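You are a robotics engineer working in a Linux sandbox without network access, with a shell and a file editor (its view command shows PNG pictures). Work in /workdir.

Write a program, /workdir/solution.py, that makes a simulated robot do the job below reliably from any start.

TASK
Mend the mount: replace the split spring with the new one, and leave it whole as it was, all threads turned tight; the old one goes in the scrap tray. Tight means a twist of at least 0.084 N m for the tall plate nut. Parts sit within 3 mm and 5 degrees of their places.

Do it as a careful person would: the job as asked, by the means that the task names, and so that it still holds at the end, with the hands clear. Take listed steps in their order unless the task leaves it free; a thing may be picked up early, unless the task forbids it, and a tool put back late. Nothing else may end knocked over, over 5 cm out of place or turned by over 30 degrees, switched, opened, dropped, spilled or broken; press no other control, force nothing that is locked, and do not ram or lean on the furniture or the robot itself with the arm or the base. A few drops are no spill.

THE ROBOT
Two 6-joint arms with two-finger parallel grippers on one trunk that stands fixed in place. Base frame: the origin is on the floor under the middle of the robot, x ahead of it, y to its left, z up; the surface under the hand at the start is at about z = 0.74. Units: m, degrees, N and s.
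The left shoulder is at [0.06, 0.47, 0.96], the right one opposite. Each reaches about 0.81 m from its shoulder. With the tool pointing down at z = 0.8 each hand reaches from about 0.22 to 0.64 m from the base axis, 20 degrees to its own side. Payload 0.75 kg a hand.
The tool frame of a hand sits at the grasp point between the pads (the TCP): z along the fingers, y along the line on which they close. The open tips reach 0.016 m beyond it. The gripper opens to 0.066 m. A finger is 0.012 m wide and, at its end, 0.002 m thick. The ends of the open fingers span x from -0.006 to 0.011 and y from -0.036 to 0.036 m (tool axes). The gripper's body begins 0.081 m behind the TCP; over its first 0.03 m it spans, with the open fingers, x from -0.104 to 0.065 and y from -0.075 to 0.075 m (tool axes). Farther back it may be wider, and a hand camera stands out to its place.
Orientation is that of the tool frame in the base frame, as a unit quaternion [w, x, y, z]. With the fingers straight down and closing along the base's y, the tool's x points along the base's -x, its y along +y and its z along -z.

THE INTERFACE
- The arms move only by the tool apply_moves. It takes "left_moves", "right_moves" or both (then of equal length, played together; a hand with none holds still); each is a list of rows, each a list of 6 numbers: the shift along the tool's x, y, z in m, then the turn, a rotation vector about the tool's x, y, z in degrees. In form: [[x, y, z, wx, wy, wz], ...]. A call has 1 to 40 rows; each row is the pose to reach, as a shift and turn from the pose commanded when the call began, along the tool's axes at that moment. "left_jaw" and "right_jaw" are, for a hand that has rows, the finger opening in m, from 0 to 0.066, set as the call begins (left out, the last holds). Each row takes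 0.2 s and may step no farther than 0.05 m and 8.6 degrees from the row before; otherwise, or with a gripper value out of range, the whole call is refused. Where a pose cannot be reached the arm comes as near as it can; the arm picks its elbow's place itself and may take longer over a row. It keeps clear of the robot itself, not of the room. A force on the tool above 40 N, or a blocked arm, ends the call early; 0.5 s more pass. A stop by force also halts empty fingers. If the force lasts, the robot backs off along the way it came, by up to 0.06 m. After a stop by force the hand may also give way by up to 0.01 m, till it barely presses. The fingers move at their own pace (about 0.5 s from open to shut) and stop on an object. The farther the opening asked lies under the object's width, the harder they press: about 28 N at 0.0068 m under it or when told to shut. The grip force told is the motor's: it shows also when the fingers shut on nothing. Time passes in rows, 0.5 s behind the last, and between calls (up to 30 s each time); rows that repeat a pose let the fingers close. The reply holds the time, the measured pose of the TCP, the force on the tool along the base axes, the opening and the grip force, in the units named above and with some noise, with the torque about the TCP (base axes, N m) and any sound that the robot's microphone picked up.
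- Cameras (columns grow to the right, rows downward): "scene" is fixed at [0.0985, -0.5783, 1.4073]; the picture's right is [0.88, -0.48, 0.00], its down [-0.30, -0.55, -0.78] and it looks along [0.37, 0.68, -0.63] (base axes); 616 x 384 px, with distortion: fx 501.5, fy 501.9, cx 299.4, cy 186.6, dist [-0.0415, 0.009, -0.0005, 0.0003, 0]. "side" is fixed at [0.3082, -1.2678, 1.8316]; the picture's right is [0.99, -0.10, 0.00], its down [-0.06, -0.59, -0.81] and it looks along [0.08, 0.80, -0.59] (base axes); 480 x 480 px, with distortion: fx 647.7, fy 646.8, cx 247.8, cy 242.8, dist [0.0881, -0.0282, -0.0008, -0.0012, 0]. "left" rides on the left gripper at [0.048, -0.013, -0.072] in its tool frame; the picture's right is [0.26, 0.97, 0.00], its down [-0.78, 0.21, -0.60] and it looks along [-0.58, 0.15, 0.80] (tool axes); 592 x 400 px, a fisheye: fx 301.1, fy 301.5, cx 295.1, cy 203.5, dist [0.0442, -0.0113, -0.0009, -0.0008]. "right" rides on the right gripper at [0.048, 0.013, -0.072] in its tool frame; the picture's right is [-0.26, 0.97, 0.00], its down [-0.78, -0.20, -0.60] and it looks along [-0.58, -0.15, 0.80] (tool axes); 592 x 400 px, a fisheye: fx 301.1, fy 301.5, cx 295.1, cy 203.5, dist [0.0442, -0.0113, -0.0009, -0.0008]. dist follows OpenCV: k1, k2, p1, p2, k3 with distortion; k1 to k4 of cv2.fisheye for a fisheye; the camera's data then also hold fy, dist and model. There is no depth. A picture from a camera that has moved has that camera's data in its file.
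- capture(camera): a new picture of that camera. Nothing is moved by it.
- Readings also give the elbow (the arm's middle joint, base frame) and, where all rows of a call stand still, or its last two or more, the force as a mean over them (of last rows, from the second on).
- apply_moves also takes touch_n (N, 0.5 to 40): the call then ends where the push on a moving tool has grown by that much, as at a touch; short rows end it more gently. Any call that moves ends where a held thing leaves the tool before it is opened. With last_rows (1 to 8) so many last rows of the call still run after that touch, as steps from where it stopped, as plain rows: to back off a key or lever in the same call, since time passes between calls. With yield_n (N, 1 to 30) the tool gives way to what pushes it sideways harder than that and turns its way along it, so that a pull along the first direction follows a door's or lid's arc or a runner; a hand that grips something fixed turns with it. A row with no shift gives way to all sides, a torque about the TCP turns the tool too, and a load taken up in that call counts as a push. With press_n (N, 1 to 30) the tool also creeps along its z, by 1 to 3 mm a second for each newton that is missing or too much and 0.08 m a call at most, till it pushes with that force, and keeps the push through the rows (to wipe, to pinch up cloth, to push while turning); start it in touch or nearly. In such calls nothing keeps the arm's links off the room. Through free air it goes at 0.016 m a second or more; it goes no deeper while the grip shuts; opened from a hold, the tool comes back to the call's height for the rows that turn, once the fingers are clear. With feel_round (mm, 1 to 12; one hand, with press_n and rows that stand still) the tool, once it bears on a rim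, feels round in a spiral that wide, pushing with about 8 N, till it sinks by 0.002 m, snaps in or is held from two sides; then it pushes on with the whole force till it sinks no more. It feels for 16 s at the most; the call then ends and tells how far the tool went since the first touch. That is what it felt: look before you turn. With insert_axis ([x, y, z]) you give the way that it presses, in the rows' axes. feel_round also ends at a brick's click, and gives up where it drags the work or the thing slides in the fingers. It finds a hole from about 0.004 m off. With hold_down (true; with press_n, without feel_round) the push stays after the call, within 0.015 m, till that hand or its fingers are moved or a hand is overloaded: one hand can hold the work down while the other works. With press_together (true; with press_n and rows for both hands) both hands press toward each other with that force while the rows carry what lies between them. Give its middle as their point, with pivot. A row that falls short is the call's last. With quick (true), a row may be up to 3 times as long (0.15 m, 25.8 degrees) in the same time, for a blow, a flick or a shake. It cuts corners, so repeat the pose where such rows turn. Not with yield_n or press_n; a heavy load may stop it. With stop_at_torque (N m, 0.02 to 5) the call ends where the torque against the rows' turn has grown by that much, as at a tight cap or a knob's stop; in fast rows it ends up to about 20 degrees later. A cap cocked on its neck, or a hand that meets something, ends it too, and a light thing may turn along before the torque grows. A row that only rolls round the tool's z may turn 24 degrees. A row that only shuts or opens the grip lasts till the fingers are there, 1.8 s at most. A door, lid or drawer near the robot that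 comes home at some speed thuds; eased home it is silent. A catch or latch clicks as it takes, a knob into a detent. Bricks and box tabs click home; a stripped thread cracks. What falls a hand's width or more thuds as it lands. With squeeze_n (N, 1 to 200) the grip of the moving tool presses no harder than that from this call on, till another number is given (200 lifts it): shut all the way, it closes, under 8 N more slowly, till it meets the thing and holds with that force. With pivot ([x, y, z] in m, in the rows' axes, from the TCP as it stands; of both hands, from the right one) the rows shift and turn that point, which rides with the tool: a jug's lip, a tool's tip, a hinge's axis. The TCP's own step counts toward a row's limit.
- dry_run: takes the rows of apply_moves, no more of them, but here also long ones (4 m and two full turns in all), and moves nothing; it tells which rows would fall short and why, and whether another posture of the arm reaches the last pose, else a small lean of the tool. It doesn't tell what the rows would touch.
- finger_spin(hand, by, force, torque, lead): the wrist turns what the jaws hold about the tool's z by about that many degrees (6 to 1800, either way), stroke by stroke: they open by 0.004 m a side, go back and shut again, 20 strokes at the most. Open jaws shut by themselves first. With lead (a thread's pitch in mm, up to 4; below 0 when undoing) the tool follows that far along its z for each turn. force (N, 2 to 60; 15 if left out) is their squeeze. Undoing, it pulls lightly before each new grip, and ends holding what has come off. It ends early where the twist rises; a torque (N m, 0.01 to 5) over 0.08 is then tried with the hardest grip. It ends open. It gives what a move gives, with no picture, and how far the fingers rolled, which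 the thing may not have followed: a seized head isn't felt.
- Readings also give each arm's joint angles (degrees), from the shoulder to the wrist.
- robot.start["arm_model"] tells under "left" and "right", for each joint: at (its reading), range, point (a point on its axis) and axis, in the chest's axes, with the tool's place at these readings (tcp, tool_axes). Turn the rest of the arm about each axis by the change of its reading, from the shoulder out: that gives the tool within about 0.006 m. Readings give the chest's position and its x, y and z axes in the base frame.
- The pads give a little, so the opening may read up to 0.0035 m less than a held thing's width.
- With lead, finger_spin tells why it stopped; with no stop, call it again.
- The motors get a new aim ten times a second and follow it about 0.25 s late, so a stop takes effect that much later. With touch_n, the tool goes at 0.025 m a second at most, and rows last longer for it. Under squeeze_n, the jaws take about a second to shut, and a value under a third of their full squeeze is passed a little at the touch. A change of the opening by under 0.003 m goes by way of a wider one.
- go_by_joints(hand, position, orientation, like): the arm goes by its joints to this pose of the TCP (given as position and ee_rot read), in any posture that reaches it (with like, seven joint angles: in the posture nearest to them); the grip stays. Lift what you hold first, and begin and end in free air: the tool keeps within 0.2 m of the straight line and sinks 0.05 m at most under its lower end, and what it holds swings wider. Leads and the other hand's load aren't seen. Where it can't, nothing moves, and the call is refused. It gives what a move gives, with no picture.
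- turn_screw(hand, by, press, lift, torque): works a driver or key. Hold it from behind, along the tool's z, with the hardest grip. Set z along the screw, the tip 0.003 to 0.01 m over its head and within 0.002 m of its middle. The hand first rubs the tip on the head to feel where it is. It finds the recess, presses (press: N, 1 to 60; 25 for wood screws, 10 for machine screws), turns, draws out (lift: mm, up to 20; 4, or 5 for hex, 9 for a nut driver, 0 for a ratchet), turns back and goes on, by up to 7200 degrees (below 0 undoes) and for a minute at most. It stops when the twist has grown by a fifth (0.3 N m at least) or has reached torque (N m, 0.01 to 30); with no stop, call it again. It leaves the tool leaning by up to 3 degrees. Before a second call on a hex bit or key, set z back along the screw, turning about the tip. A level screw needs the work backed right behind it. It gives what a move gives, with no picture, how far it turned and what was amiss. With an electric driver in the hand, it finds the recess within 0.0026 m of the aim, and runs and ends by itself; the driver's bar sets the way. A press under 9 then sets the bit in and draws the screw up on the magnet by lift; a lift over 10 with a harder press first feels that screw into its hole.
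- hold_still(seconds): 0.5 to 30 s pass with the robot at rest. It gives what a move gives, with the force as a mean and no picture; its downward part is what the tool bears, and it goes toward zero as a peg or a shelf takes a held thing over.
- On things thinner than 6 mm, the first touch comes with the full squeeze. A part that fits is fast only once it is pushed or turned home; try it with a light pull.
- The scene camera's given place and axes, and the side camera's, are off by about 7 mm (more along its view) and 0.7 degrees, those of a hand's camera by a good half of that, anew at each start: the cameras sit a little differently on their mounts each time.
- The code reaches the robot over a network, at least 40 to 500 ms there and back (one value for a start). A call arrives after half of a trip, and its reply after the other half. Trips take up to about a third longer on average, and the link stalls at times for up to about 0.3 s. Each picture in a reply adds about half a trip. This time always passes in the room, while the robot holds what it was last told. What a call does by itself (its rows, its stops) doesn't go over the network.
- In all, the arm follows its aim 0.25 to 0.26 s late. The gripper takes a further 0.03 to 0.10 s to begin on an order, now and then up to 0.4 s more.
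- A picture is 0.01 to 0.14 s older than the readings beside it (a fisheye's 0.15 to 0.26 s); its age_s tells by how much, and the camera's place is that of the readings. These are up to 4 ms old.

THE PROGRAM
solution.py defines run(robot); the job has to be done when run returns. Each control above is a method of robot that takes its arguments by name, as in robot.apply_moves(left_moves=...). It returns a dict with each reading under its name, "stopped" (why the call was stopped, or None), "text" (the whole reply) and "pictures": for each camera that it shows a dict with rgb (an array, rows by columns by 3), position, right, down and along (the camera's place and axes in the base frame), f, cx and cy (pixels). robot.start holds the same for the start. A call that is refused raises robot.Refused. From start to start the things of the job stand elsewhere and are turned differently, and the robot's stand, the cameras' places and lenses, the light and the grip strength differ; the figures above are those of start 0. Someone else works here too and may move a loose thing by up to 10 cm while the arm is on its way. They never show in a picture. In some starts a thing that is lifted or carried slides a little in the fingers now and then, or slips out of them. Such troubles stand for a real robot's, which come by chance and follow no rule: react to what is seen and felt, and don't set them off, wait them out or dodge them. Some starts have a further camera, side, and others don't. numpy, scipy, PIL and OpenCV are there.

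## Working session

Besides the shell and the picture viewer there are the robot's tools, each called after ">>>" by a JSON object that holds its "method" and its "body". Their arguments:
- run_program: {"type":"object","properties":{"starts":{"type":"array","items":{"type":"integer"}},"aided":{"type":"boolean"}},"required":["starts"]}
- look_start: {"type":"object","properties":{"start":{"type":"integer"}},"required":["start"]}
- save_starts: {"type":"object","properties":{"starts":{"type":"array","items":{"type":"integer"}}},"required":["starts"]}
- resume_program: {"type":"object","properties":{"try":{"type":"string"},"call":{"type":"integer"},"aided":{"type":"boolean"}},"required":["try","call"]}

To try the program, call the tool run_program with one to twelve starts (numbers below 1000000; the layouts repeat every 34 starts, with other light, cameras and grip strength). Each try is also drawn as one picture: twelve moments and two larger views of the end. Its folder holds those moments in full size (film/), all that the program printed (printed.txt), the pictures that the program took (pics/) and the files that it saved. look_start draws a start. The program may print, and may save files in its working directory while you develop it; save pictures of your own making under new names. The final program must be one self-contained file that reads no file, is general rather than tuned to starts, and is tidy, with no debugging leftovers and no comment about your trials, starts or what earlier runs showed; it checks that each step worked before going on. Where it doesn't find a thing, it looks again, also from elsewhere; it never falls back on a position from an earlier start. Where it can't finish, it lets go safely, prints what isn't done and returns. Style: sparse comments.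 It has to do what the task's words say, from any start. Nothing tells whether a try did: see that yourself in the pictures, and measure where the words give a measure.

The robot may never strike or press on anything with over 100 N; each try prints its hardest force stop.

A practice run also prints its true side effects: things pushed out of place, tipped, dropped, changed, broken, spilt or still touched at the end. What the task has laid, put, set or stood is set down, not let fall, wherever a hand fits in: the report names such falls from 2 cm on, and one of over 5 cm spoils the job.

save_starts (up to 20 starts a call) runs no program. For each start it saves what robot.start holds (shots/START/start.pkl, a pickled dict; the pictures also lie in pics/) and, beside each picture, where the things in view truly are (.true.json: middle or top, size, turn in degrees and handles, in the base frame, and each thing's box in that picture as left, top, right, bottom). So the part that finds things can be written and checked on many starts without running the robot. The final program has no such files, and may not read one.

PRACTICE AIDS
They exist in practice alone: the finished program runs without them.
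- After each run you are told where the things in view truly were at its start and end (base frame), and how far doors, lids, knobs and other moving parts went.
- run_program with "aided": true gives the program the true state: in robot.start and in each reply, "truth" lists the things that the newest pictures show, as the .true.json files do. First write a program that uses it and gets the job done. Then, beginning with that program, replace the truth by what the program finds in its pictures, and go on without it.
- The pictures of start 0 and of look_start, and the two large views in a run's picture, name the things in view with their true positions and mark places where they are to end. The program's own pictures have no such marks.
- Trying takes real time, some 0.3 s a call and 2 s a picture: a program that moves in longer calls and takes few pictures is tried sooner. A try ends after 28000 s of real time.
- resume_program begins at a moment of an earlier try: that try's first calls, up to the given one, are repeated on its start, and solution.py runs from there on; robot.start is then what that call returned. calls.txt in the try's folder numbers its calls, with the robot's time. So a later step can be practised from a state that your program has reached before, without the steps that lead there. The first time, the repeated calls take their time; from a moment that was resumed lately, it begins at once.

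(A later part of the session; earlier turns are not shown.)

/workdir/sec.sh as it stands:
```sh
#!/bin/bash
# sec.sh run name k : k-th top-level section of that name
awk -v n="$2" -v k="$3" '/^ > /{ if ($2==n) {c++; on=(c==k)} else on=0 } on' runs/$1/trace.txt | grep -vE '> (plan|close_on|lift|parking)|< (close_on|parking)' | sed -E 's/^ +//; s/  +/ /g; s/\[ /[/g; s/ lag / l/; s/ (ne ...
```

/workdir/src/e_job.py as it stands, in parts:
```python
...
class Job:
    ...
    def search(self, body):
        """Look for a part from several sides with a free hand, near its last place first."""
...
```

>>> {"method": "run_program", "body": {"starts": [2,5,13,20,25,31,8,10,26,27,32,43]}}

```text
start 2: the program ran to its end; ended at 1644 s after 818 calls; force stops 0; side effects: none; picture: runs/016_start2/film.png
truly, at the start (base frame, m): spring middle [0.49, -0.17, 0.763], turned -90.0 degrees; thick clamp plate middle [0.395, 0.116, 0.806], turned -90.0 degrees; thick clamp plate middle [0.395, 0.024, 0.806], turned -90.0 degrees; tall plate nut middle [0.375, 0.116, 0.814], turned -90.0 degrees; tall plate nut middle [0.415, 0.116, 0.814], turned -90.0 degrees; tall plate nut middle [0.375, 0.024, 0.814], turned -90.0 degrees; tall plate nut middle [0.415, 0.024, 0.814], turned -90.0 degrees; split spring middle [0.395, 0.07, 0.8], turned -90.0 degrees; scrap top [0.37, 0.32, 0.755], turned -90.0 degrees; rocker spring mount middle [0.395, 0.07, 0.784], turned -90.0 degrees; spring job board middle [0.41, 0.07, 0.75], turned -90.0 degrees; scrap tray middle [0.37, 0.32, 0.765], turned -90.0 degrees
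truly, at the end (base frame, m): spring middle [0.39, 0.074, 0.8], turned -89.0 degrees; thick clamp plate middle [0.389, 0.119, 0.806], turned -89.0 degrees; thick clamp plate middle [0.39, 0.028, 0.806], turned -89.0 degrees; tall plate nut middle [0.369, 0.12, 0.814], turned 74.0 degrees; tall plate nut middle [0.409, 0.12, 0.814], turned 73.0 degrees; tall plate nut middle [0.37, 0.028, 0.814], turned 63.0 degrees; tall plate nut middle [0.41, 0.028, 0.814], turned 65.0 degrees; split spring middle [0.37, 0.324, 0.758], turned -90.0 degrees; scrap top [0.371, 0.32, 0.755], turned -90.0 degrees; scrap tray middle [0.371, 0.32, 0.765], turned -90.0 degrees; rocker spring mount middle [0.39, 0.074, 0.784], turned -89.0 degrees; spring job board middle [0.411, 0.069, 0.75], turned -90.0 degrees
done 818 1643.9

start 5: the program ran to its end; ended at 1558 s after 771 calls; force stops 1, the hardest at 40 N; side effects: none; picture: runs/016_start5/film.png
truly, at the start (base frame, m): spring middle [0.54, -0.22, 0.763], turned -90.0 degrees; thick clamp plate middle [0.445, 0.066, 0.806], turned -90.0 degrees; thick clamp plate middle [0.445, -0.026, 0.806], turned -90.0 degrees; tall plate nut middle [0.425, 0.066, 0.814], turned -90.0 degrees; tall plate nut middle [0.465, 0.066, 0.814], turned -90.0 degrees; tall plate nut middle [0.425, -0.026, 0.814], turned -90.0 degrees; tall plate nut middle [0.465, -0.026, 0.814], turned -90.0 degrees; split spring middle [0.445, 0.02, 0.8], turned -90.0 degrees; scrap top [0.42, 0.27, 0.755], turned -90.0 degrees; rocker spring mount middle [0.445, 0.02, 0.784], turned -90.0 degrees; scrap tray middle [0.42, 0.27, 0.765], turned -90.0 degrees; spring job board middle [0.46, 0.02, 0.75], turned -90.0 degrees
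truly, at the end (base frame, m): spring middle [0.432, 0.018, 0.8], turned -90.0 degrees; thick clamp plate middle [0.432, 0.063, 0.806], turned -89.0 degrees; thick clamp plate middle [0.431, -0.028, 0.806], turned -90.0 degrees; tall plate nut middle [0.411, 0.063, 0.814], turned 61.0 degrees; tall plate nut middle [0.451, 0.063, 0.814], turned 62.0 degrees; tall plate nut middle [0.411, -0.029, 0.814], turned 48.0 degrees; tall plate nut middle [0.451, -0.029, 0.814], turned 43.0 degrees; split spring middle [0.422, 0.283, 0.758], turned -91.0 degrees; scrap top [0.42, 0.27, 0.755], turned -90.0 degrees; scrap tray middle [0.42, 0.27, 0.765], turned -90.0 degrees; rocker spring mount middle [0.431, 0.017, 0.784], turned -90.0 degrees; spring job board middle [0.46, 0.02, 0.75], turned -90.0 degrees
done 771 1557.9

start 13: the program ran to its end; ended at 1501 s after 779 calls; force stops 0; side effects: none; picture: runs/016_start13/film.png
truly, at the start (base frame, m): spring middle [0.54, -0.17, 0.763], turned -90.0 degrees; thick clamp plate middle [0.445, 0.116, 0.806], turned -90.0 degrees; thick clamp plate middle [0.445, 0.024, 0.806], turned -90.0 degrees; tall plate nut middle [0.425, 0.116, 0.814], turned -90.0 degrees; tall plate nut middle [0.465, 0.116, 0.814], turned -90.0 degrees; tall plate nut middle [0.425, 0.024, 0.814], turned -90.0 degrees; tall plate nut middle [0.465, 0.024, 0.814], turned -90.0 degrees; split spring middle [0.445, 0.07, 0.8], turned -90.0 degrees; scrap top [0.42, 0.32, 0.755], turned -90.0 degrees; scrap tray middle [0.42, 0.32, 0.765], turned -90.0 degrees; rocker spring mount middle [0.445, 0.07, 0.784], turned -90.0 degrees; spring job board middle [0.46, 0.07, 0.75], turned -90.0 degrees
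truly, at the end (base frame, m): spring middle [0.439, 0.08, 0.8], turned -90.0 degrees; thick clamp plate middle [0.439, 0.125, 0.806], turned -90.0 degrees; thick clamp plate middle [0.439, 0.033, 0.806], turned -90.0 degrees; tall plate nut middle [0.418, 0.125, 0.814], turned 20.0 degrees; tall plate nut middle [0.458, 0.125, 0.814], turned -173.0 degrees; tall plate nut middle [0.418, 0.033, 0.814], turned 76.0 degrees; tall plate nut middle [0.458, 0.033, 0.814], turned 79.0 degrees; split spring middle [0.419, 0.323, 0.758], turned -90.0 degrees; scrap top [0.42, 0.32, 0.755], turned -90.0 degrees; scrap tray middle [0.42, 0.32, 0.765], turned -90.0 degrees; rocker spring mount middle [0.438, 0.079, 0.784], turned -90.0 degrees; spring job board middle [0.46, 0.07, 0.75], turned -90.0 degrees
done 779 1501.3

start 20: the program ran to its end; ended at 1405 s after 697 calls; force stops 0; side effects: none; picture: runs/016_start20/film.png
truly, at the start (base frame, m): spring middle [0.49, -0.17, 0.763], turned -90.0 degrees; thick clamp plate middle [0.395, 0.116, 0.806], turned -90.0 degrees; thick clamp plate middle [0.395, 0.024, 0.806], turned -90.0 degrees; tall plate nut middle [0.375, 0.116, 0.814], turned -90.0 degrees; tall plate nut middle [0.415, 0.116, 0.814], turned -90.0 degrees; tall plate nut middle [0.375, 0.024, 0.814], turned -90.0 degrees; tall plate nut middle [0.415, 0.024, 0.814], turned -90.0 degrees; split spring middle [0.395, 0.07, 0.8], turned -90.0 degrees; scrap top [0.37, 0.32, 0.755], turned -90.0 degrees; rocker spring mount middle [0.395, 0.07, 0.784], turned -90.0 degrees; scrap tray middle [0.37, 0.32, 0.765], turned -90.0 degrees; spring job board middle [0.41, 0.07, 0.75], turned -90.0 degrees; spring leaflet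 middle [0.727, 0.079, 0.873], turned -93.0 degrees
truly, at the end (base frame, m): spring middle [0.388, 0.076, 0.8], turned -90.0 degrees; thick clamp plate middle [0.389, 0.122, 0.806], turned -90.0 degrees; thick clamp plate middle [0.389, 0.03, 0.806], turned -90.0 degrees; tall plate nut middle [0.368, 0.122, 0.814], turned 30.0 degrees; tall plate nut middle [0.408, 0.122, 0.814], turned 69.0 degrees; tall plate nut middle [0.368, 0.03, 0.814], turned 61.0 degrees; tall plate nut middle [0.408, 0.03, 0.814], turned 65.0 degrees; split spring middle [0.371, 0.319, 0.758], turned -90.0 degrees; scrap top [0.371, 0.32, 0.755], turned -90.0 degrees; scrap tray middle [0.371, 0.32, 0.765], turned -90.0 degrees; rocker spring mount middle [0.388, 0.076, 0.784], turned -90.0 degrees; spring job board middle [0.41, 0.07, 0.75], turned -90.0 degrees
done 697 1404.8

start 25: the program ran to its end; ended at 1293 s after 722 calls; force stops 0; side effects: none; picture: runs/016_start25/film.png
truly, at the start (base frame, m): spring middle [0.54, -0.12, 0.763], turned -90.0 degrees; thick clamp plate middle [0.445, 0.166, 0.806], turned -90.0 degrees; thick clamp plate middle [0.445, 0.074, 0.806], turned -90.0 degrees; tall plate nut middle [0.425, 0.166, 0.814], turned -90.0 degrees; tall plate nut middle [0.465, 0.166, 0.814], turned -90.0 degrees; tall plate nut middle [0.425, 0.074, 0.814], turned -90.0 degrees; tall plate nut middle [0.465, 0.074, 0.814], turned -90.0 degrees; split spring middle [0.445, 0.12, 0.8], turned -90.0 degrees; scrap top [0.42, 0.37, 0.755], turned -90.0 degrees; rocker spring mount middle [0.445, 0.12, 0.784], turned -90.0 degrees; spring job board middle [0.46, 0.12, 0.75], turned -90.0 degrees; scrap tray middle [0.42,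 0.37, 0.765], turned -90.0 degrees
truly, at the end (base frame, m): spring middle [0.436, 0.125, 0.8], turned -91.0 degrees; thick clamp plate middle [0.437, 0.172, 0.806], turned -91.0 degrees; thick clamp plate middle [0.435, 0.08, 0.806], turned -91.0 degrees; tall plate nut middle [0.417, 0.172, 0.814], turned 15.0 degrees; tall plate nut middle [0.457, 0.171, 0.814], turned 15.0 degrees; tall plate nut middle [0.415, 0.08, 0.814], turned 68.0 degrees; tall plate nut middle [0.455, 0.079, 0.814], turned 7.0 degrees; split spring middle [0.421, 0.372, 0.758], turned -90.0 degrees; scrap top [0.42, 0.37, 0.755], turned -90.0 degrees; scrap tray middle [0.42, 0.37, 0.765], turned -90.0 degrees; rocker spring mount middle [0.436, 0.126, 0.784], turned -91.0 degrees; spring job board middle [0.46, 0.12, 0.75], turned -90.0 degrees
done 722 1293.2

start 31: the program ran to its end; ended at 1349 s after 758 calls; force stops 2, the hardest at 40 N; side effects: none; picture: runs/016_start31/film.png
truly, at the start (base frame, m): spring middle [0.54, -0.17, 0.763], turned -90.0 degrees; thick clamp plate middle [0.445, 0.116, 0.806], turned -90.0 degrees; thick clamp plate middle [0.445, 0.024, 0.806], turned -90.0 degrees; tall plate nut middle [0.425, 0.116, 0.814], turned -90.0 degrees; tall plate nut middle [0.465, 0.116, 0.814], turned -90.0 degrees; tall plate nut middle [0.425, 0.024, 0.814], turned -90.0 degrees; tall plate nut middle [0.465, 0.024, 0.814], turned -90.0 degrees; split spring middle [0.445, 0.07, 0.8], turned -90.0 degrees; scrap top [0.42, 0.32, 0.755], turned -90.0 degrees; scrap tray middle [0.42, 0.32, 0.765], turned -90.0 degrees; rocker spring mount middle [0.445, 0.07, 0.784], turned -90.0 degrees; spring job board middle [0.46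, 0.07, 0.75], turned -90.0 degrees
truly, at the end (base frame, m): spring middle [0.439, 0.076, 0.8], turned -90.0 degrees; thick clamp plate middle [0.439, 0.121, 0.806], turned -90.0 degrees; thick clamp plate middle [0.439, 0.029, 0.806], turned -90.0 degrees; tall plate nut middle [0.418, 0.122, 0.814], turned 8.0 degrees; tall plate nut middle [0.458, 0.122, 0.814], turned 41.0 degrees; tall plate nut middle [0.418, 0.03, 0.814], turned 53.0 degrees; tall plate nut middle [0.458, 0.03, 0.814], turned 66.0 degrees; split spring middle [0.42, 0.323, 0.758], turned -89.0 degrees; scrap top [0.42, 0.32, 0.755], turned -90.0 degrees; scrap tray middle [0.42, 0.32, 0.765], turned -90.0 degrees; rocker spring mount middle [0.438, 0.076, 0.784], turned -90.0 degrees; spring job board middle [0.46, 0.07, 0.75], turned -90.0 degrees
done 758 1348.7

start 8: the program ran to its end; ended at 1412 s after 781 calls; force stops 1, the hardest at 40 N; side effects: none; picture: runs/016_start8/film.png
truly, at the start (base frame, m): spring middle [0.54, -0.22, 0.763], turned -90.0 degrees; thick clamp plate middle [0.445, 0.066, 0.806], turned -90.0 degrees; thick clamp plate middle [0.445, -0.026, 0.806], turned -90.0 degrees; tall plate nut middle [0.425, 0.066, 0.814], turned -90.0 degrees; tall plate nut middle [0.465, 0.066, 0.814], turned -90.0 degrees; tall plate nut middle [0.425, -0.026, 0.814], turned -90.0 degrees; tall plate nut middle [0.465, -0.026, 0.814], turned -90.0 degrees; split spring middle [0.445, 0.02, 0.8], turned -90.0 degrees; scrap top [0.42, 0.27, 0.755], turned -90.0 degrees; rocker spring mount middle [0.445, 0.02, 0.784], turned -90.0 degrees; spring job board middle [0.46, 0.02, 0.75], turned -90.0 degrees; scrap tray middle [0.42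, 0.27, 0.765], turned -90.0 degrees
truly, at the end (base frame, m): spring middle [0.445, 0.013, 0.8], turned -92.0 degrees; thick clamp plate middle [0.446, 0.058, 0.806], turned -92.0 degrees; thick clamp plate middle [0.442, -0.032, 0.806], turned -93.0 degrees; tall plate nut middle [0.426, 0.06, 0.814], turned -151.0 degrees; tall plate nut middle [0.466, 0.058, 0.814], turned 124.0 degrees; tall plate nut middle [0.422, -0.032, 0.814], turned 45.0 degrees; tall plate nut middle [0.462, -0.034, 0.814], turned 41.0 degrees; split spring middle [0.42, 0.272, 0.758], turned -89.0 degrees; scrap top [0.42, 0.27, 0.755], turned -90.0 degrees; scrap tray middle [0.42, 0.27, 0.765], turned -90.0 degrees; rocker spring mount middle [0.444, 0.013, 0.784], turned -92.0 degrees; spring job board middle [0.461, 0.02, 0.75], turned -90.0 degrees
done 781 1411.7

start 10: the program ran to its end; ended at 1437 s after 733 calls; force stops 1, the hardest at 40 N; side effects: none; picture: runs/016_start10/film.png
truly, at the start (base frame, m): spring middle [0.54, -0.22, 0.763], turned -90.0 degrees; thick clamp plate middle [0.445, 0.066, 0.806], turned -90.0 degrees; thick clamp plate middle [0.445, -0.026, 0.806], turned -90.0 degrees; tall plate nut middle [0.425, 0.066, 0.814], turned -90.0 degrees; tall plate nut middle [0.465, 0.066, 0.814], turned -90.0 degrees; tall plate nut middle [0.425, -0.026, 0.814], turned -90.0 degrees; tall plate nut middle [0.465, -0.026, 0.814], turned -90.0 degrees; split spring middle [0.445, 0.02, 0.8], turned -90.0 degrees; scrap top [0.42, 0.27, 0.755], turned -90.0 degrees; scrap tray middle [0.42, 0.27, 0.765], turned -90.0 degrees; rocker spring mount middle [0.445, 0.02, 0.784], turned -90.0 degrees; spring job board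 middle [0.46, 0.02, 0.75], turned -90.0 degrees
truly, at the end (base frame, m): spring middle [0.439, 0.022, 0.8], turned -90.0 degrees; thick clamp plate middle [0.439, 0.068, 0.806], turned -91.0 degrees; thick clamp plate middle [0.437, -0.024, 0.806], turned -91.0 degrees; tall plate nut middle [0.418, 0.068, 0.814], turned 62.0 degrees; tall plate nut middle [0.458, 0.068, 0.814], turned 66.0 degrees; tall plate nut middle [0.418, -0.024, 0.814], turned 53.0 degrees; tall plate nut middle [0.458, -0.024, 0.814], turned 46.0 degrees; split spring middle [0.42, 0.271, 0.758], turned -90.0 degrees; scrap top [0.42, 0.27, 0.755], turned -90.0 degrees; scrap tray middle [0.42, 0.27, 0.765], turned -90.0 degrees; rocker spring mount middle [0.438, 0.022, 0.784], turned -90.0 degrees; spring job board middle [0.46, 0.02, 0.75], turned -90.0 degrees
done 733 1436.8

start 26: the program ran to its end; ended at 1357 s after 688 calls; force stops 0; side effects: none; picture: runs/016_start26/film.png
truly, at the start (base frame, m): spring middle [0.49, -0.17, 0.763], turned -90.0 degrees; thick clamp plate middle [0.395, 0.116, 0.806], turned -90.0 degrees; thick clamp plate middle [0.395, 0.024, 0.806], turned -90.0 degrees; tall plate nut middle [0.375, 0.116, 0.814], turned -90.0 degrees; tall plate nut middle [0.415, 0.116, 0.814], turned -90.0 degrees; tall plate nut middle [0.375, 0.024, 0.814], turned -90.0 degrees; tall plate nut middle [0.415, 0.024, 0.814], turned -90.0 degrees; split spring middle [0.395, 0.07, 0.8], turned -90.0 degrees; scrap top [0.37, 0.32, 0.755], turned -90.0 degrees; rocker spring mount middle [0.395, 0.07, 0.784], turned -90.0 degrees; spring job board middle [0.41, 0.07, 0.75], turned -90.0 degrees; scrap tray middle [0.37,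 0.32, 0.765], turned -90.0 degrees
truly, at the end (base frame, m): spring middle [0.39, 0.075, 0.8], turned -90.0 degrees; thick clamp plate middle [0.39, 0.121, 0.806], turned -90.0 degrees; thick clamp plate middle [0.389, 0.028, 0.806], turned -88.0 degrees; tall plate nut middle [0.37, 0.12, 0.814], turned 70.0 degrees; tall plate nut middle [0.41, 0.12, 0.814], turned 77.0 degrees; tall plate nut middle [0.37, 0.028, 0.814], turned 63.0 degrees; tall plate nut middle [0.41, 0.028, 0.814], turned 65.0 degrees; split spring middle [0.369, 0.318, 0.758], turned -90.0 degrees; scrap top [0.37, 0.32, 0.755], turned -90.0 degrees; scrap tray middle [0.37, 0.32, 0.765], turned -90.0 degrees; rocker spring mount middle [0.39, 0.074, 0.784], turned -90.0 degrees; spring job board middle [0.41, 0.07, 0.75], turned -90.0 degrees
done 688 1356.5

start 27: the program ran to its end; ended at 1369 s after 716 calls; force stops 0; side effects: none; picture: runs/016_start27/film.png
truly, at the start (base frame, m): spring middle [0.49, -0.17, 0.763], turned -90.0 degrees; thick clamp plate middle [0.395, 0.116, 0.806], turned -90.0 degrees; thick clamp plate middle [0.395, 0.024, 0.806], turned -90.0 degrees; tall plate nut middle [0.375, 0.116, 0.814], turned -90.0 degrees; tall plate nut middle [0.415, 0.116, 0.814], turned -90.0 degrees; tall plate nut middle [0.375, 0.024, 0.814], turned -90.0 degrees; tall plate nut middle [0.415, 0.024, 0.814], turned -90.0 degrees; split spring middle [0.395, 0.07, 0.8], turned -90.0 degrees; scrap top [0.37, 0.32, 0.755], turned -90.0 degrees; scrap tray middle [0.37, 0.32, 0.765], turned -90.0 degrees; rocker spring mount middle [0.395, 0.07, 0.784], turned -90.0 degrees; spring job board middle [0.41, 0.07, 0.75], turned -90.0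 degrees; spring leaflet middle [0.712, 0.089, 0.873], turned -93.0 degrees
truly, at the end (base frame, m): spring middle [0.391, 0.075, 0.8], turned -90.0 degrees; thick clamp plate middle [0.391, 0.12, 0.806], turned -90.0 degrees; thick clamp plate middle [0.392, 0.029, 0.806], turned -90.0 degrees; tall plate nut middle [0.37, 0.12, 0.814], turned 70.0 degrees; tall plate nut middle [0.41, 0.12, 0.814], turned 72.0 degrees; tall plate nut middle [0.371, 0.028, 0.814], turned 124.0 degrees; tall plate nut middle [0.411, 0.028, 0.814], turned 64.0 degrees; split spring middle [0.373, 0.319, 0.758], turned -90.0 degrees; scrap top [0.371, 0.32, 0.755], turned -90.0 degrees; scrap tray middle [0.371, 0.32, 0.765], turned -90.0 degrees; rocker spring mount middle [0.391, 0.074, 0.784], turned -90.0 degrees; spring job board middle [0.41, 0.07, 0.75], turned -90.0 degrees
done 716 1368.5

start 32: the program ran to its end; ended at 1353 s after 752 calls; force stops 0; side effects: none; picture: runs/016_start32/film.png
truly, at the start (base frame, m): spring middle [0.49, -0.22, 0.763], turned -90.0 degrees; thick clamp plate middle [0.395, 0.066, 0.806], turned -90.0 degrees; thick clamp plate middle [0.395, -0.026, 0.806], turned -90.0 degrees; tall plate nut middle [0.375, 0.066, 0.814], turned -90.0 degrees; tall plate nut middle [0.415, 0.066, 0.814], turned -90.0 degrees; tall plate nut middle [0.375, -0.026, 0.814], turned -90.0 degrees; tall plate nut middle [0.415, -0.026, 0.814], turned -90.0 degrees; split spring middle [0.395, 0.02, 0.8], turned -90.0 degrees; scrap top [0.37, 0.27, 0.755], turned -90.0 degrees; scrap tray middle [0.37, 0.27, 0.765], turned -90.0 degrees; rocker spring mount middle [0.395, 0.02, 0.784], turned -90.0 degrees; spring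 job board middle [0.41, 0.02, 0.75], turned -90.0 degrees; spring leaflet middle [0.735, 0.077, 0.873], turned -96.0 degrees
truly, at the end (base frame, m): spring middle [0.389, 0.016, 0.8], turned -91.0 degrees; thick clamp plate middle [0.39, 0.062, 0.806], turned -91.0 degrees; thick clamp plate middle [0.388, -0.03, 0.806], turned -91.0 degrees; tall plate nut middle [0.369, 0.062, 0.814], turned 64.0 degrees; tall plate nut middle [0.409, 0.061, 0.814], turned 8.0 degrees; tall plate nut middle [0.368, -0.03, 0.814], turned 53.0 degrees; tall plate nut middle [0.408, -0.031, 0.814], turned 51.0 degrees; split spring middle [0.368, 0.268, 0.758], turned -90.0 degrees; scrap top [0.371, 0.27, 0.755], turned -90.0 degrees; scrap tray middle [0.371, 0.27, 0.765], turned -90.0 degrees; rocker spring mount middle [0.389, 0.016, 0.784], turned -91.0 degrees; spring job board middle [0.41, 0.02, 0.75], turned -90.0 degrees
done 752 1352.6

start 43: the program ran to its end; ended at 1417 s after 745 calls; force stops 1, the hardest at 40 N; side effects: none; picture: runs/016_start43/film.png
truly, at the start (base frame, m): spring middle [0.54, -0.22, 0.763], turned -90.0 degrees; thick clamp plate middle [0.445, 0.066, 0.806], turned -90.0 degrees; thick clamp plate middle [0.445, -0.026, 0.806], turned -90.0 degrees; tall plate nut middle [0.425, 0.066, 0.814], turned -90.0 degrees; tall plate nut middle [0.465, 0.066, 0.814], turned -90.0 degrees; tall plate nut middle [0.425, -0.026, 0.814], turned -90.0 degrees; tall plate nut middle [0.465, -0.026, 0.814], turned -90.0 degrees; split spring middle [0.445, 0.02, 0.8], turned -90.0 degrees; scrap top [0.42, 0.27, 0.755], turned -90.0 degrees; rocker spring mount middle [0.445, 0.02, 0.784], turned -90.0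 degrees; scrap tray middle [0.42, 0.27, 0.765], turned -90.0 degrees; spring job board middle [0.46, 0.02, 0.75], turned -90.0 degrees
truly, at the end (base frame, m): spring middle [0.436, 0.02, 0.8], turned -92.0 degrees; thick clamp plate middle [0.437, 0.065, 0.806], turned -92.0 degrees; thick clamp plate middle [0.435, -0.026, 0.806], turned -92.0 degrees; tall plate nut middle [0.416, 0.066, 0.814], turned 3.0 degrees; tall plate nut middle [0.456, 0.065, 0.814], turned 6.0 degrees; tall plate nut middle [0.414, -0.026, 0.814], turned 42.0 degrees; tall plate nut middle [0.454, -0.027, 0.814], turned 36.0 degrees; split spring middle [0.427, 0.272, 0.758], turned -90.0 degrees; scrap top [0.42, 0.27, 0.755], turned -90.0 degrees; scrap tray middle [0.42, 0.27, 0.765], turned -90.0 degrees; rocker spring mount middle [0.435, 0.019, 0.784], turned -91.0 degrees; spring job board middle [0.461, 0.02, 0.75], turned -90.0 degrees
the split spring slipped out of the fingers
done 745 1416.6
```

```bash
cd /workdir && cat > t29.py <<'EOF'
import re,glob,sys
for f in sorted(glob.glob('runs/%s_*/trace.txt'%sys.argv[1])):
    L=[re.sub(r' +',' ',l.strip()).replace('[ ','[') for l in open(f)]
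    for i,l in enumerate(L):
        if l.startswith('< tighten True'):
            j=i-1; rows=[]
            while not L[j].startswith('> tighten'): j-=1
            for l2 in L[j-1:i]:
                m=re.search(r'y(\S+) q6 (\S+) lag (\S+) o(\S+)/(\S+) Fz(\S+) T(\S+)',l2)
                if m: rows.append('%s|%s|%s|%s'%(m[2],m[3],m[4],m[7]))
            z=[m[1] for l2 in L[i:i+4] for m in [re.search(r'nutz \S+>(\S+ dyaw \S+)',l2)] if m]
            print(f[9:-10],'n%d'%len(rows),' '.join(rows[-5:]),z)
EOF
python t29.py 016; grep -h '!!' runs/016_*/trace.txt | sed -E 's/  +/ /g' | cut -c1-200
```

```text
start10 n4 -129|0.4|12.1|0.03 -115|0.8|12.1|0.04 -102|1.0|12.1|0.12 -89|2.1|12.2|0.27 ['58.01 dyaw 3']
start10 n13 -13|0.7|12.0|0.08 1|0.8|12.0|0.04 15|1.0|12.0|0.11 27|1.8|12.0|0.25 32|2.1|12.0|0.29 ['58.06 dyaw 3']
start10 n5 -132|0.4|12.1|0.05 -119|0.5|12.1|0.09 -105|0.5|12.1|0.06 -91|1.4|12.1|0.25 -83|2.3|12.2|0.34 ['58.34 dyaw 3']
start10 n5 -136|0.0|12.3|0.02 -123|0.2|12.4|0.05 -109|0.3|12.4|0.06 -96|1.3|12.4|0.20 -86|2.1|12.4|0.35 ['58.16 dyaw 4']
start13 n5 -134|0.2|12.2|0.02 -120|0.5|12.2|-0.01 -106|0.5|12.2|0.02 -93|1.1|12.3|0.10 -80|1.3|12.9|0.21 ['58.48 dyaw 9']
start13 n2 -149|0.3|12.3|0.10 -136|1.4|13.1|0.24 ['58.27 dyaw 15']
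start13 n2 -147|-0.3|12.4|0.05 -135|1.6|13.2|0.15 ['58.18 dyaw 13']
start13 n1 -127|3.3|12.3|0.02 ['57.97 dyaw 2']
start2 n5 -135|0.6|12.1|0.00 -122|0.8|12.0|0.01 -108|0.7|12.0|0.02 -94|1.3|12.1|0.14 -85|2.4|12.1|0.27 ['58.39 dyaw 5']
start2 n5 -132|0.9|12.1|0.03 -118|0.7|12.1|0.02 -104|0.9|12.1|0.07 -91|1.7|12.2|0.22 -86|2.6|12.2|0.31 ['58.24 dyaw 4']
start2 n4 -130|1.0|12.1|0.06 -116|1.1|12.1|0.06 -103|1.0|12.1|0.09 -91|2.1|12.1|0.22 ['58.06 dyaw 0']
start2 n5 -125|0.9|12.3|0.00 -112|1.1|12.3|0.08 -99|1.5|12.3|0.12 -91|1.7|12.3|0.18 -86|2.3|12.4|0.27 ['58.24 dyaw 4']
start20 n5 -132|-0.0|12.3|0.00 -118|0.2|12.2|0.09 -104|0.6|12.3|0.11 -91|1.4|12.3|0.24 -82|1.5|13.2|0.15 ['58.38 dyaw 11']
start20 n5 -129|-0.0|12.2|0.03 -115|0.1|12.2|0.00 -101|0.6|12.2|0.06 -88|1.4|12.3|0.16 -78|1.4|13.2|0.22 ['58.18 dyaw 12']
start20 n2 -171|0.4|12.3|0.10 -158|1.4|13.5|0.23 ['58.16 dyaw 14']
start20 n2 -149|-0.2|12.2|-0.03 -136|1.3|13.5|0.26 ['57.99 dyaw 14']
start25 n5 -134|0.1|12.3|-0.01 -120|0.2|12.3|0.01 -106|0.5|12.2|0.10 -93|1.3|12.2|0.25 -83|2.2|12.3|0.32 ['58.49 dyaw 6']
start25 n5 -137|0.1|12.2|-0.04 -123|0.4|12.2|0.03 -109|0.3|12.2|0.04 -96|0.9|12.2|0.12 -83|2.1|12.3|0.31 ['58.36 dyaw 5']
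start25 n5 -136|0.3|12.3|0.03 -121|0.3|12.3|0.05 -108|0.5|12.3|0.11 -95|1.5|12.3|0.18 -87|2.1|12.4|0.31 ['58.31 dyaw 3']
start25 n5 -135|0.3|12.2|0.06 -121|-0.3|12.2|-0.01 -107|0.4|12.2|0.08 -94|1.2|12.2|0.13 -83|2.1|12.6|0.31 ['58.29 dyaw 4']
start26 n2 -147|0.2|12.1|0.03 -134|1.7|13.1|0.20 ['58.13 dyaw 10']
start26 n5 -130|0.4|11.9|0.03 -116|0.2|11.9|0.00 -102|0.5|11.9|0.07 -89|1.4|11.9|0.22 -80|1.5|12.7|0.26 ['58.28 dyaw 6']
start26 n5 -129|0.3|12.4|0.07 -115|0.4|12.4|0.03 -102|0.8|12.4|0.09 -88|1.5|12.6|0.25 -80|1.6|13.2|0.24 ['58.33 dyaw 9']
start26 n2 -150|0.7|12.5|0.17 -137|1.3|13.6|0.22 ['58.01 dyaw 15']
start27 n6 -117|0.4|12.4|0.12 -103|0.5|12.4|0.09 -90|1.3|12.3|0.19 -79|1.4|12.9|0.29 -70|1.3|13.5|0.19 ['58.20 dyaw 14']
start27 n2 -145|0.0|12.3|0.05 -133|1.6|13.0|0.26 ['58.00 dyaw 10']
start27 n5 -130|0.4|12.3|0.08 -115|0.0|12.3|0.02 -102|0.9|12.3|0.13 -89|1.4|12.2|0.21 -80|1.5|12.9|0.21 ['58.31 dyaw 9']
start27 n6 -117|0.0|12.6|0.00 -104|0.5|12.6|0.09 -90|1.5|12.6|0.18 -82|1.5|12.8|0.26 -74|1.5|13.3|0.26 ['58.17 dyaw 10']
start31 n7 -109|0.5|12.1|0.01 -95|0.9|12.0|0.12 -82|1.9|12.0|0.26 -78|2.0|12.1|0.34 -75|2.1|12.1|0.33 ['58.43 dyaw 5']
start31 n5 -139|0.0|11.9|0.00 -125|0.6|11.9|0.04 -111|0.6|11.9|0.03 -98|1.2|11.9|0.16 -87|2.1|12.3|0.32 ['58.19 dyaw 7']
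start31 n6 -123|0.2|12.1|0.00 -109|0.5|12.1|0.04 -96|1.1|12.1|0.08 -84|2.0|12.2|0.25 -81|2.0|12.5|0.29 ['58.26 dyaw 5']
start31 n7 -108|0.6|12.0|0.05 -94|0.5|12.0|0.02 -80|0.6|12.0|0.07 -66|1.2|12.0|0.16 -55|2.1|12.0|0.29 ['58.09 dyaw 4']
start32 n6 -117|0.5|12.6|0.07 -103|1.1|12.6|0.10 -91|1.6|12.6|0.19 -84|1.9|12.7|0.29 -81|2.1|12.7|0.27 ['58.15 dyaw 8']
start32 n5 -134|0.4|12.6|-0.01 -119|0.4|12.6|-0.01 -106|0.9|12.7|0.06 -92|1.3|12.7|0.21 -83|2.1|12.5|0.27 ['58.24 dyaw 5']
start32 n6 -123|0.6|12.0|0.01 -109|0.5|12.0|0.03 -96|1.0|12.0|0.11 -83|2.0|12.4|0.23 -80|2.1|12.6|0.31 ['58.12 dyaw 7']
start32 n6 -121|0.1|12.0|-0.01 -108|0.6|11.9|0.08 -95|1.3|11.9|0.10 -85|1.7|12.3|0.24 -78|1.9|12.6|0.22 ['58.20 dyaw 10']
start43 n6 -118|0.8|12.1|0.03 -104|0.8|12.1|0.05 -90|1.7|12.1|0.16 -85|1.8|12.1|0.30 -80|2.4|12.2|0.36 ['58.25 dyaw 7']
start43 n7 -111|0.4|12.0|0.02 -98|1.2|12.0|0.05 -86|1.8|12.0|0.20 -81|1.6|12.1|0.30 -75|2.5|12.2|0.40 ['58.15 dyaw 5']
start43 n7 -108|1.1|12.0|0.08 -97|1.7|12.0|0.17 -90|1.8|12.0|0.16 -86|1.9|12.1|0.27 -82|2.5|12.1|0.38 ['58.24 dyaw 9']
start43 n6 -125|0.9|12.2|0.04 -111|0.7|12.2|0.05 -98|1.5|12.2|0.09 -90|1.7|12.3|0.24 -84|2.3|12.3|0.32 ['58.06 dyaw 5']
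start5 n4 -123|0.3|12.3|0.09 -109|0.6|12.3|0.09 -96|1.2|12.3|0.16 -85|2.2|12.4|0.26 ['58.30 dyaw 0']
start5 n5 -123|0.4|12.2|0.01 -109|0.2|12.2|-0.01 -96|0.8|12.2|0.11 -83|1.8|12.2|0.24 -78|2.1|12.4|0.34 ['58.25 dyaw 3']
start5 n10 -53|0.5|12.1|0.07 -40|0.8|12.1|0.13 -27|1.9|12.1|0.23 -23|1.9|12.5|0.30 -20|2.3|12.6|0.38 ['57.99 dyaw 6']
start5 n5 -131|0.5|12.5|0.06 -117|0.4|12.5|0.00 -103|0.7|12.5|0.05 -90|1.2|12.5|0.22 -79|2.2|12.3|0.32 ['58.21 dyaw 4']
start8 n14 -8|0.0|12.0|0.00 6|0.2|12.0|0.00 19|1.0|12.0|0.15 32|1.6|12.1|0.27 38|2.5|12.3|0.33 ['57.72 dyaw 5']
start8 n5 -135|0.2|11.7|0.05 -122|0.6|11.8|0.04 -108|0.6|11.8|0.05 -94|1.0|11.8|0.11 -82|2.1|12.2|0.30 ['58.27 dyaw 7']
start8 n20 74|0.2|12.1|0.01 88|0.5|12.1|0.00 101|0.6|12.1|0.06 115|1.0|12.1|0.05 127|2.4|12.2|0.31 ['58.25 dyaw 2']
start8 n5 -134|0.0|11.9|0.02 -121|0.3|11.9|0.06 -106|0.2|11.9|0.03 -94|1.2|12.0|0.22 -83|2.2|12.0|0.32 ['58.17 dyaw 6']
 !!#724 apply_moves t=1417.7 stopped=stopped in row 8 (right hand): the force on the tool passed its limit at 40 N (the readings are from after the | 
 !!#721 apply_moves t=1420.5 stopped= | left hand out of reach, approached as far as the arm can: row 4 (row 4: joint 6 at its end (1 is at the shoulder); short by 0.002 m and 6.0 degrees)
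 !!#722 apply_moves t=1421.4 stopped= | left hand out of reach, approached as far as the arm can: row 1 (row 1: joint 6 at its end (1 is at the shoulder); short by 0.001 m and 4.0 degrees)
 !!#723 apply_moves t=1422.4 stopped= | left hand out of reach, approached as far as the arm can: row 1 (row 1: joint 6 at its end (1 is at the shoulder); short by 0.002 m and 4.0 degrees)
 !!#724 apply_moves t=1423.3 stopped= | left hand out of reach, approached as far as the arm can: row 1 (row 1: joint 6 at its end (1 is at the shoulder); short by 0.002 m and 4.0 degrees)
 !!#726 apply_moves t=1426.2 stopped= | left hand out of reach, approached as far as the arm can: row 1 (row 1: the arm can't take that pose from this posture; short by 0.0 m and 3.0 degrees)
 !!#728 apply_moves t=1429.2 stopped= | left hand out of reach, approached as far as the arm can: row 2 (row 2: joint 6 at its end (1 is at the shoulder); short by 0.002 m and 5.0 degrees)
 !!#729 apply_moves t=1430.1 stopped= | left hand out of reach, approached as far as the arm can: row 1 (row 1: joint 6 at its end (1 is at the shoulder); short by 0.002 m and 4.0 degrees)
 !!#730 apply_moves t=1431.1 stopped= | left hand out of reach, approached as far as the arm can: row 1 (row 1: joint 6 at its end (1 is at the shoulder); short by 0.003 m and 3.0 degrees)
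 !!#731 apply_moves t=1432.0 stopped= | left hand out of reach, approached as far as the arm can: row 1 (row 1: joint 6 at its end (1 is at the shoulder); short by 0.003 m and 5.0 degrees)
 !!#733 apply_moves t=1434.9 stopped= | left hand out of reach, approached as far as the arm can: row 1 (row 1: the arm can't take that pose from this posture; short by 0.0 m and 3.0 degrees)
 !!#735 apply_moves t=1437.7 stopped= | left hand out of reach, approached as far as the arm can: row 2 (row 2: joint 6 at its end (1 is at the shoulder); short by 0.002 m and 5.0 degrees)
 !!#736 apply_moves t=1438.7 stopped= | left hand out of reach, approached as far as the arm can: row 1 (row 1: joint 6 at its end (1 is at the shoulder); short by 0.003 m and 4.0 degrees)
 !!#737 apply_moves t=1439.6 stopped= | left hand out of reach, approached as far as the arm can: row 1 (row 1: joint 6 at its end (1 is at the shoulder); short by 0.003 m and 4.0 degrees)
 !!#738 apply_moves t=1440.5 stopped= | left hand out of reach, approached as far as the arm can: row 1 (row 1: joint 6 at its end (1 is at the shoulder); short by 0.003 m and 4.0 degrees)
 !!#740 apply_moves t=1443.5 stopped= | left hand out of reach, approached as far as the arm can: row 1 (row 1: the arm can't take that pose from this posture; short by 0.0 m and 4.0 degrees)
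 !!#742 apply_moves t=1446.3 stopped= | left hand out of reach, approached as far as the arm can: row 2 (row 2: joint 6 at its end (1 is at the shoulder); short by 0.001 m and 4.0 degrees)
 !!#743 apply_moves t=1447.3 stopped= | left hand out of reach, approached as far as the arm can: row 1 (row 1: joint 6 at its end (1 is at the shoulder); short by 0.005 m and 3.0 degrees)
 !!#744 apply_moves t=1448.2 stopped= | left hand out of reach, approached as far as the arm can: row 1 (row 1: joint 6 at its end (1 is at the shoulder); short by 0.004 m and 3.0 degrees)
 !!#745 apply_moves t=1449.2 stopped= | left hand out of reach, approached as far as the arm can: row 1 (row 1: joint 6 at its end (1 is at the shoulder); short by 0.005 m and 3.0 degrees)
 !!#410 apply_moves t=755.6 stopped=stopped in row 1 (left hand): the force on the tool passed its limit at 40 N (the readings are from after the | 
 !!#749 apply_moves t=1331.3 stopped=stopped in row 10 (left hand): the force on the tool passed its limit at 40 N (the readings are from after the | 
 !!#306 apply_moves t=610.3 stopped=stopped in row 3 (left hand): the held thing left the tool; the commanded pose is now the measured one | 
 !!#736 apply_moves t=1399.4 stopped=stopped in row 8 (right hand): the force on the tool passed its limit at 40 N (the readings are from after the | 
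 !!#762 apply_moves t=1538.0 stopped=stopped in row 9 (right hand): the force on the tool passed its limit at 40 N (the readings are from after the | 
 !!#771 apply_moves t=1391.0 stopped=stopped in row 9 (right hand): the force on the tool passed its limit at 40 N (the readings are from after the | 
```

```bash
cd /workdir && ./sec.sh 016_start13 screw_on 4 150 | grep -v '^!!' | sed -n '20,150p'
```

```text
#647 move l H[-102.3 -53.6 3.9] y2.9 q6 -55 l-0.4 o12.2/22 Fz-6 T0.02
#648 move l H[-101.8 -56. 14.5] y3.2 q6 -55 l-0.3 o12.2/22 Fz-6 T-0.06
#649 move l H[-101.1 -56.6 23.2] y3.1 q6 -55 l-0.4 o12.2/22 Fz-7 T0.06
#650 move l H[-101.2 -55.2 32. ] y3.1 q6 -55 l-0.3 o12.2/22 Fz-6 T0.06
#651 move l H[-100.8 -55.4 102.1] y3.0 q6 -55 l-0.4 o12.2/22 Fz-6 T0.02
< fetch left
#652 move l H[22.9 49.8 102.1] y3.5 q6 -37 l-0.3 o12.2/23 Fz-1 T0.03
#653 roll l H[26.6 47.6 101.7] y131.1 q6 -165 l-0.6 o12.2/22 Fz1 T0.01
> present (left, [20. 46. 66.]) t=1296
#654 move l H[18.6 41.8 81.7] y131.2 q6 -166 l-0.2 o12.2/22 Fz3 T-0.02
#655 LOOK corr [-1.1 3.1 0.1 1. 0.4 0.3] mo155/189 grip [-2.9 0. 0. ] G[-0.8 16.4] H[15.3 47.3 81.8]
#656 move l H[18.6 47.5 70.1] y131.2 q6 -165 l0.4 o12.2/22 Fz2 T-0.04
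#657 LOOK corr [-0.2 0.1 -0.2 -0. 0.1 0. ] mo146/174 grip [-0.2 0. 0. ] G[-1. 16.4] H[18.1 47.7 70. ]
#658 trim l H[21.2 44.8 68.8] y130.7 q6 -165 l-0.2 o12.2/22 Fz2 T-0.03
#659 trim l H[18.7 47.3 68.9] y131.5 q6 -165 l-0.1 o12.2/22 Fz0 T0.02
#660 trim l H[18.9 47.8 69.9] y130.9 q6 -165 l-0.3 o12.2/22 Fz0 T-0.04
#661 trim l H[20.8 46.4 71.8] y130.9 q6 -165 l-0.3 o12.2/22 Fz0 T-0.01
#662 trim l H[20.5 45.7 72.3] y131.1 q6 -165 l-0.2 o12.2/22 Fz0 T-0.04
#663 trim l H[20.5 45.6 72.3] y131.1 q6 -165 l-0.2 o12.2/22 Fz1 T-0.05
< present True
#664 move l H[21.2 44.6 66.1] y130.7 q6 -165 l-0.4 o12.2/22 Fz4 T-0.02
#665 move l H[18.9 45.2 62.1] y131.0 q6 -165 l-0.6 o12.2/22 Fz5 T-0.04
#666 move l H[20.1 44.5 61.6] y131.2 q6 -165 l-0.4 o12.2/22 Fz7 T0.00
#667 LOOK corr [0.1 -0. 0.4 0.1 -0. -0.1] mo136/167 grip [0.1 -0. 0. ] G[-0.9 16.4] H[20.2 44.3 61.9]
#668 roll l H[19.5 45.3 60.2] y159.7 q6 166 l0.2 o12.2/22 Fz5 T0.05
> comes_away (left) t=1319
#669 move l H[19.3 45.4 60.5] y159.3 q6 167 l-0.5 o12.2/22 Fz-12 T0.01
#670 comes_away l H[19.4 45.4 60.5] y159.3 q6 167 l-0.1 o12.2/22 Fz5 T0.05
< comes_away False
< start_nut left
#671 roll l t[22.3 47.3 58.5] y-81.1 q6 -133 l-0.8 o23.1/0 Fz2 T0.02
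#672 LOOK corr [-0.6 0.7 -0.2 0. -0. 0.5] mo94/165 nu51/61 nutz 64.35>65.08 dyaw 2
#673 trim l t[18.2 47.6 68.7] y-78.6 q6 -135 l-0.4 o23.1/0 Fz0 T-0.06
#674 roll l t[17.8 46.9 68.4] y-18.7 q6 165 l0.5 o12.2/22 Fz1 T0.05
#675 roll l t[18.5 46.4 68.3] y-79.7 q6 -134 l-0.5 o23.4/0 Fz1 T-0.01
#676 LOOK corr [0.4 0.5 -0.2 -0.1 -0.2 -0.3] mo124/200 nu72/74 nutz 63.31>63.94 dyaw 2
#677 roll l t[19.4 46.6 67.7] y-19.0 q6 166 l0.4 o12.2/22 Fz2 T-0.01
#678 roll l t[18.8 47.4 66.9] y-79.8 q6 -134 l-0.3 o23.2/0 Fz-0 T0.04
#679 LOOK corr [0. -0.2 -0.1 -0. 0.2 0. ] mo125/201 nu68/75 nutz 62.27>62.79 dyaw 1
#680 roll l t[18.9 46.8 66.6] y-19.1 q6 166 l0.4 o11.9/22 Fz0 T0.06
#681 roll l t[18.4 47.5 66.7] y-79.7 q6 -134 l-0.3 o23.1/0 Fz-1 T0.03
#682 LOOK corr [0.1 -0.1 0.1 0.1 -0.1 -0.1] mo126/201 nu71/75 nutz 61.23>61.90 dyaw 1
#683 roll l t[18.7 47. 66.4] y-19.5 q6 166 l-0.0 o12.3/22 Fz1 T0.03
#684 roll l t[18.7 47. 66.7] y-80.1 q6 -133 l-0.7 o23.1/0 Fz-0 T-0.05
#685 LOOK corr [0.5 -0.4 -0.1 -0.1 0. -0.2] mo122/202 nu75/75 nutz 60.19>60.73 dyaw 1
#686 roll l t[19.7 46.4 66.4] y-19.3 q6 166 l0.3 o12.1/22 Fz-0 T0.06
#687 roll l t[19.8 46.7 66.5] y-80.4 q6 -133 l-0.8 o22.9/0 Fz-0 T-0.01
#688 LOOK corr [0. 0.1 0. 0. 0.1 -0. ] mo119/200 nu68/75 nutz 59.15>59.76 dyaw 2
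#689 trim l t[19.6 46.8 66.5] y-78.6 q6 -135 l-0.5 o22.9/0 Fz2 T-0.02
#690 trim l t[20.1 46.4 66. ] y-78.5 q6 -135 l-0.4 o22.9/0 Fz2 T-0.01
#691 trim l t[19.6 47.1 65.2] y-78.5 q6 -135 l0.1 o22.9/0 Fz2 T0.03
#692 roll l t[19. 46.9 63.5] y-19.4 q6 166 l0.3 o12.1/22 Fz2 T0.00
> tighten (left) t=1381
< tighten False
#693 roll l t[18.2 47.2 61.1] y-80.6 q6 -133 l-0.9 o23.1/0 Fz2 T-0.03
#694 LOOK corr [0.5 -0.3 0.1 0.1 -0. 0.1] mo105/179 nu67/75 nutz 58.10>58.82 dyaw 2
#695 trim l t[17.5 48.3 61.1] y-78.0 q6 -135 l-0.6 o23.1/0 Fz-0 T-0.04
#696 trim l t[17.9 48.6 61.8] y-78.0 q6 -136 l0.1 o23.1/0 Fz-1 T0.01
#697 trim l t[19.4 46.7 63.8] y-78.7 q6 -135 l-0.2 o23.1/0 Fz0 T0.00
#698 trim l t[19.5 47.1 63.8] y-78.5 q6 -135 l-0.4 o23.1/0 Fz-0 T0.00
#699 roll l t[20.2 47.1 63.9] y-83.0 q6 -131 l-0.0 o12.0/22 Fz2 T-0.02
> tighten (left) t=1391
#700 roll l t[20.3 47.1 63.8] y-96.8 q6 -117 l0.1 o12.0/22 Fz-0 T-0.03
#701 roll l t[20.4 47. 63.8] y-110.4 q6 -103 l0.4 o12.0/22 Fz-0 T0.03
#702 roll l t[20.5 47. 63.8] y-124.7 q6 -89 l0.1 o12.0/22 Fz1 T-0.03
#703 roll l t[20.6 46.9 63.7] y-138.8 q6 -75 l0.0 o12.0/22 Fz-1 T0.01
#704 roll l t[20.7 46.8 63.7] y-152.4 q6 -61 l0.4 o12.0/22 Fz0 T0.02
#705 roll l t[20.6 46.5 63.6] y-166.4 q6 -47 l0.4 o12.0/22 Fz1 T0.03
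#706 roll l t[20.5 46.4 63.6] y179.4 q6 -33 l0.2 o12.3/22 Fz0 T0.02
#707 roll l t[20.5 46.4 63.6] y165.5 q6 -19 l0.4 o12.3/22 Fz0 T0.05
#708 roll l t[20.4 46.1 63.6] y151.1 q6 -5 l-0.0 o12.3/22 Fz-0 T0.05
#709 roll l t[20.3 46.1 63.6] y137.1 q6 9 l0.0 o12.3/22 Fz1 T0.03
#710 roll l t[20.2 46. 63.6] y123.2 q6 23 l0.1 o12.3/22 Fz-0 T0.07
#711 roll l t[20.2 46.1 63.7] y109.2 q6 37 l0.3 o12.3/22 Fz-0 T0.10
#712 roll l t[20.1 46.1 63.7] y95.2 q6 51 l0.1 o12.3/22 Fz1 T0.03
#713 roll l t[20. 46.1 63.7] y81.2 q6 65 l0.2 o12.3/22 Fz-0 T0.03
#714 roll l t[19.9 46.2 63.6] y67.1 q6 79 l0.1 o12.3/23 Fz-0 T-0.01
#715 roll l t[19.8 46.2 63.7] y53.4 q6 93 l0.4 o12.3/22 Fz0 T0.06
#716 roll l t[19.8 46.5 63.7] y40.1 q6 107 l0.8 o12.4/22 Fz-1 T0.12
#717 roll l t[20.8 46.8 63.6] y26.2 q6 121 l0.9 o12.8/22 Fz1 T0.14
#718 roll l t[22.3 47.2 63.4] y12.1 q6 135 l0.7 o13.7/23 Fz-0 T0.11
< tighten False
#719 roll l t[21.5 47.2 63.6] y-49.5 q6 -164 l-0.8 o22.6/0 Fz1 T-0.03
#720 LOOK corr [-0.5 -0.2 -0.1 -0. -0. -0.2] mo139/174 nu71/72 nutz 58.09>58.00 dyaw 26
#721 trim l t[20.4 46.4 63.3] y-40.6 q6 -172 l0.0 o22.6/0 Fz0 T-0.32
#722 trim l t[21. 47. 63.3] y-40.1 q6 -173 l0.0 o22.6/0 Fz1 T-0.31
#723 trim l t[21.1 47.8 62.8] y-39.7 q6 -172 l0.0 o22.6/0 Fz1 T-0.32
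#724 trim l t[21.1 48. 62.6] y-39.6 q6 -173 l0.0 o22.6/0 Fz1 T-0.27
#725 roll l t[19.4 46.1 62.7] y-39.7 q6 -173 l0.4 o13.8/22 Fz6 T-0.23
> tighten (left) t=1425
< tighten False
#726 roll l t[18.8 46.7 62.7] y-39.8 q6 -172 l0.0 o22.6/0 Fz-1 T0.06
#727 LOOK corr [0.1 0. 0.1 0.2 0.1 0. ] mo137/170 nu72/72 nutz 58.09>58.03 dyaw 17
#728 trim l t[21.9 49.2 60.8] y-38.9 q6 -172 l0.0 o22.9/0 Fz1 T-0.33
#729 trim l t[21.6 49.4 60.9] y-38.4 q6 -173 l0.0 o22.8/0 Fz0 T-0.28
#730 trim l t[20.7 49.8 59.6] y-38.1 q6 -172 l0.0 o22.8/0 Fz-0 T-0.28
#731 trim l t[20.6 49.8 59.5] y-37.6 q6 -172 l0.0 o22.8/0 Fz1 T-0.35
#732 roll l t[18.4 46.9 59.4] y-37.9 q6 -172 l0.4 o13.7/22 Fz0 T-0.22
> tighten (left) t=1433
< tighten False
#733 roll l t[17.8 47.4 59.4] y-38.0 q6 -172 l0.0 o23.0/0 Fz0 T0.01
#734 LOOK corr [-0.3 0.1 -0.3 0.1 0.2 -0.1] mo130/168 nu71/72 nutz 58.09>57.89 dyaw 14
#735 trim l t[21.1 49.4 59.6] y-37.0 q6 -173 l0.0 o22.9/1 Fz2 T-0.31
#736 trim l t[21.3 49.3 59. ] y-36.5 q6 -172 l0.0 o22.9/0 Fz3 T-0.28
#737 trim l t[21.3 49.3 59. ] y-36.4 q6 -172 l0.0 o22.9/0 Fz0 T-0.27
#738 trim l t[21.4 49.3 59.3] y-35.8 q6 -172 l0.0 o22.9/1 Fz2 T-0.31
#739 roll l t[18.8 46.1 59.4] y-36.2 q6 -173 l0.4 o14.3/22 Fz0 T-0.20
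> tighten (left) t=1442
< tighten False
#740 roll l t[16.8 44.7 60. ] y-36.6 q6 -172 l0.0 o23.1/0 Fz-1 T0.06
#741 LOOK corr [-0.1 -0. -0.4 0.1 0.2 0. ] mo131/166 nu65/70 nutz 58.09>57.91 dyaw 13
#742 trim l t[21. 49.2 58.6] y-35.5 q6 -173 l0.0 o23.1/0 Fz2 T-0.31
#743 trim l t[21.1 49.3 58.7] y-35.2 q6 -173 l0.0 o23.1/0 Fz4 T-0.33
#744 trim l t[21.2 49.2 58.8] y-35.1 q6 -172 l0.0 o23.2/0 Fz2 T-0.33
#745 trim l t[21.2 49.3 58.7] y-35.0 q6 -172 l0.0 o23.2/0 Fz2 T-0.34
#746 roll l t[18.6 46.2 59.4] y-35.1 q6 -172 l0.4 o14.2/22 Fz0 T-0.19
> tighten (left) t=1450
< tighten False
#747 roll l t[23.8 55.8 58.8] y-90.7 q6 -116 l3.5 o23.2/0 Fz1 T0.04
#748 LOOK corr [-0.1 0.5 -0. -0.1 -0.1 0.1] mo114/155 
#749 trim l t[19.5 49.1 58.4] y-83.7 q6 -124 l2.8 o23.2/0 Fz-0 T-0.03
#750 trim l t[18.2 48.6 58.4] y-83.1 q6 -124 l3.2 o23.2/0 Fz-3 T-0.03
#751 trim l t[17.7 46.6 58.1] y-85.7 q6 -124 l3.0 o23.2/0 Fz-5 T-0.01
#752 trim l t[18.4 45.4 61.7] y-83.7 q6 -127 l3.0 o23.3/0 Fz-4 T0.03
#753 roll l t[19.2 45.7 62.1] y-83.7 q6 -127 l3.3 o12.3/22 Fz-4 T0.02
> tighten (left) t=1460
< tighten True
#754 roll l t[18.9 45.4 62.6] y-84.1 q6 -126 l3.0 o23.3/0 Fz-6 T0.00
#755 LOOK corr [0.6 -0.7 0.2 -0.2 -0.1 -0.1] mo117/190 nu64/73 nutz 58.00>57.97 dyaw 2
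#756 trim l t[19.8 45.2 62.7] y-82.4 q6 -131 l2.6 o23.3/0 Fz-4 T0.00
#757 trim l t[19.7 47.3 64.8] y-82.3 q6 -132 l2.9 o23.3/0 Fz-3 T0.05
```

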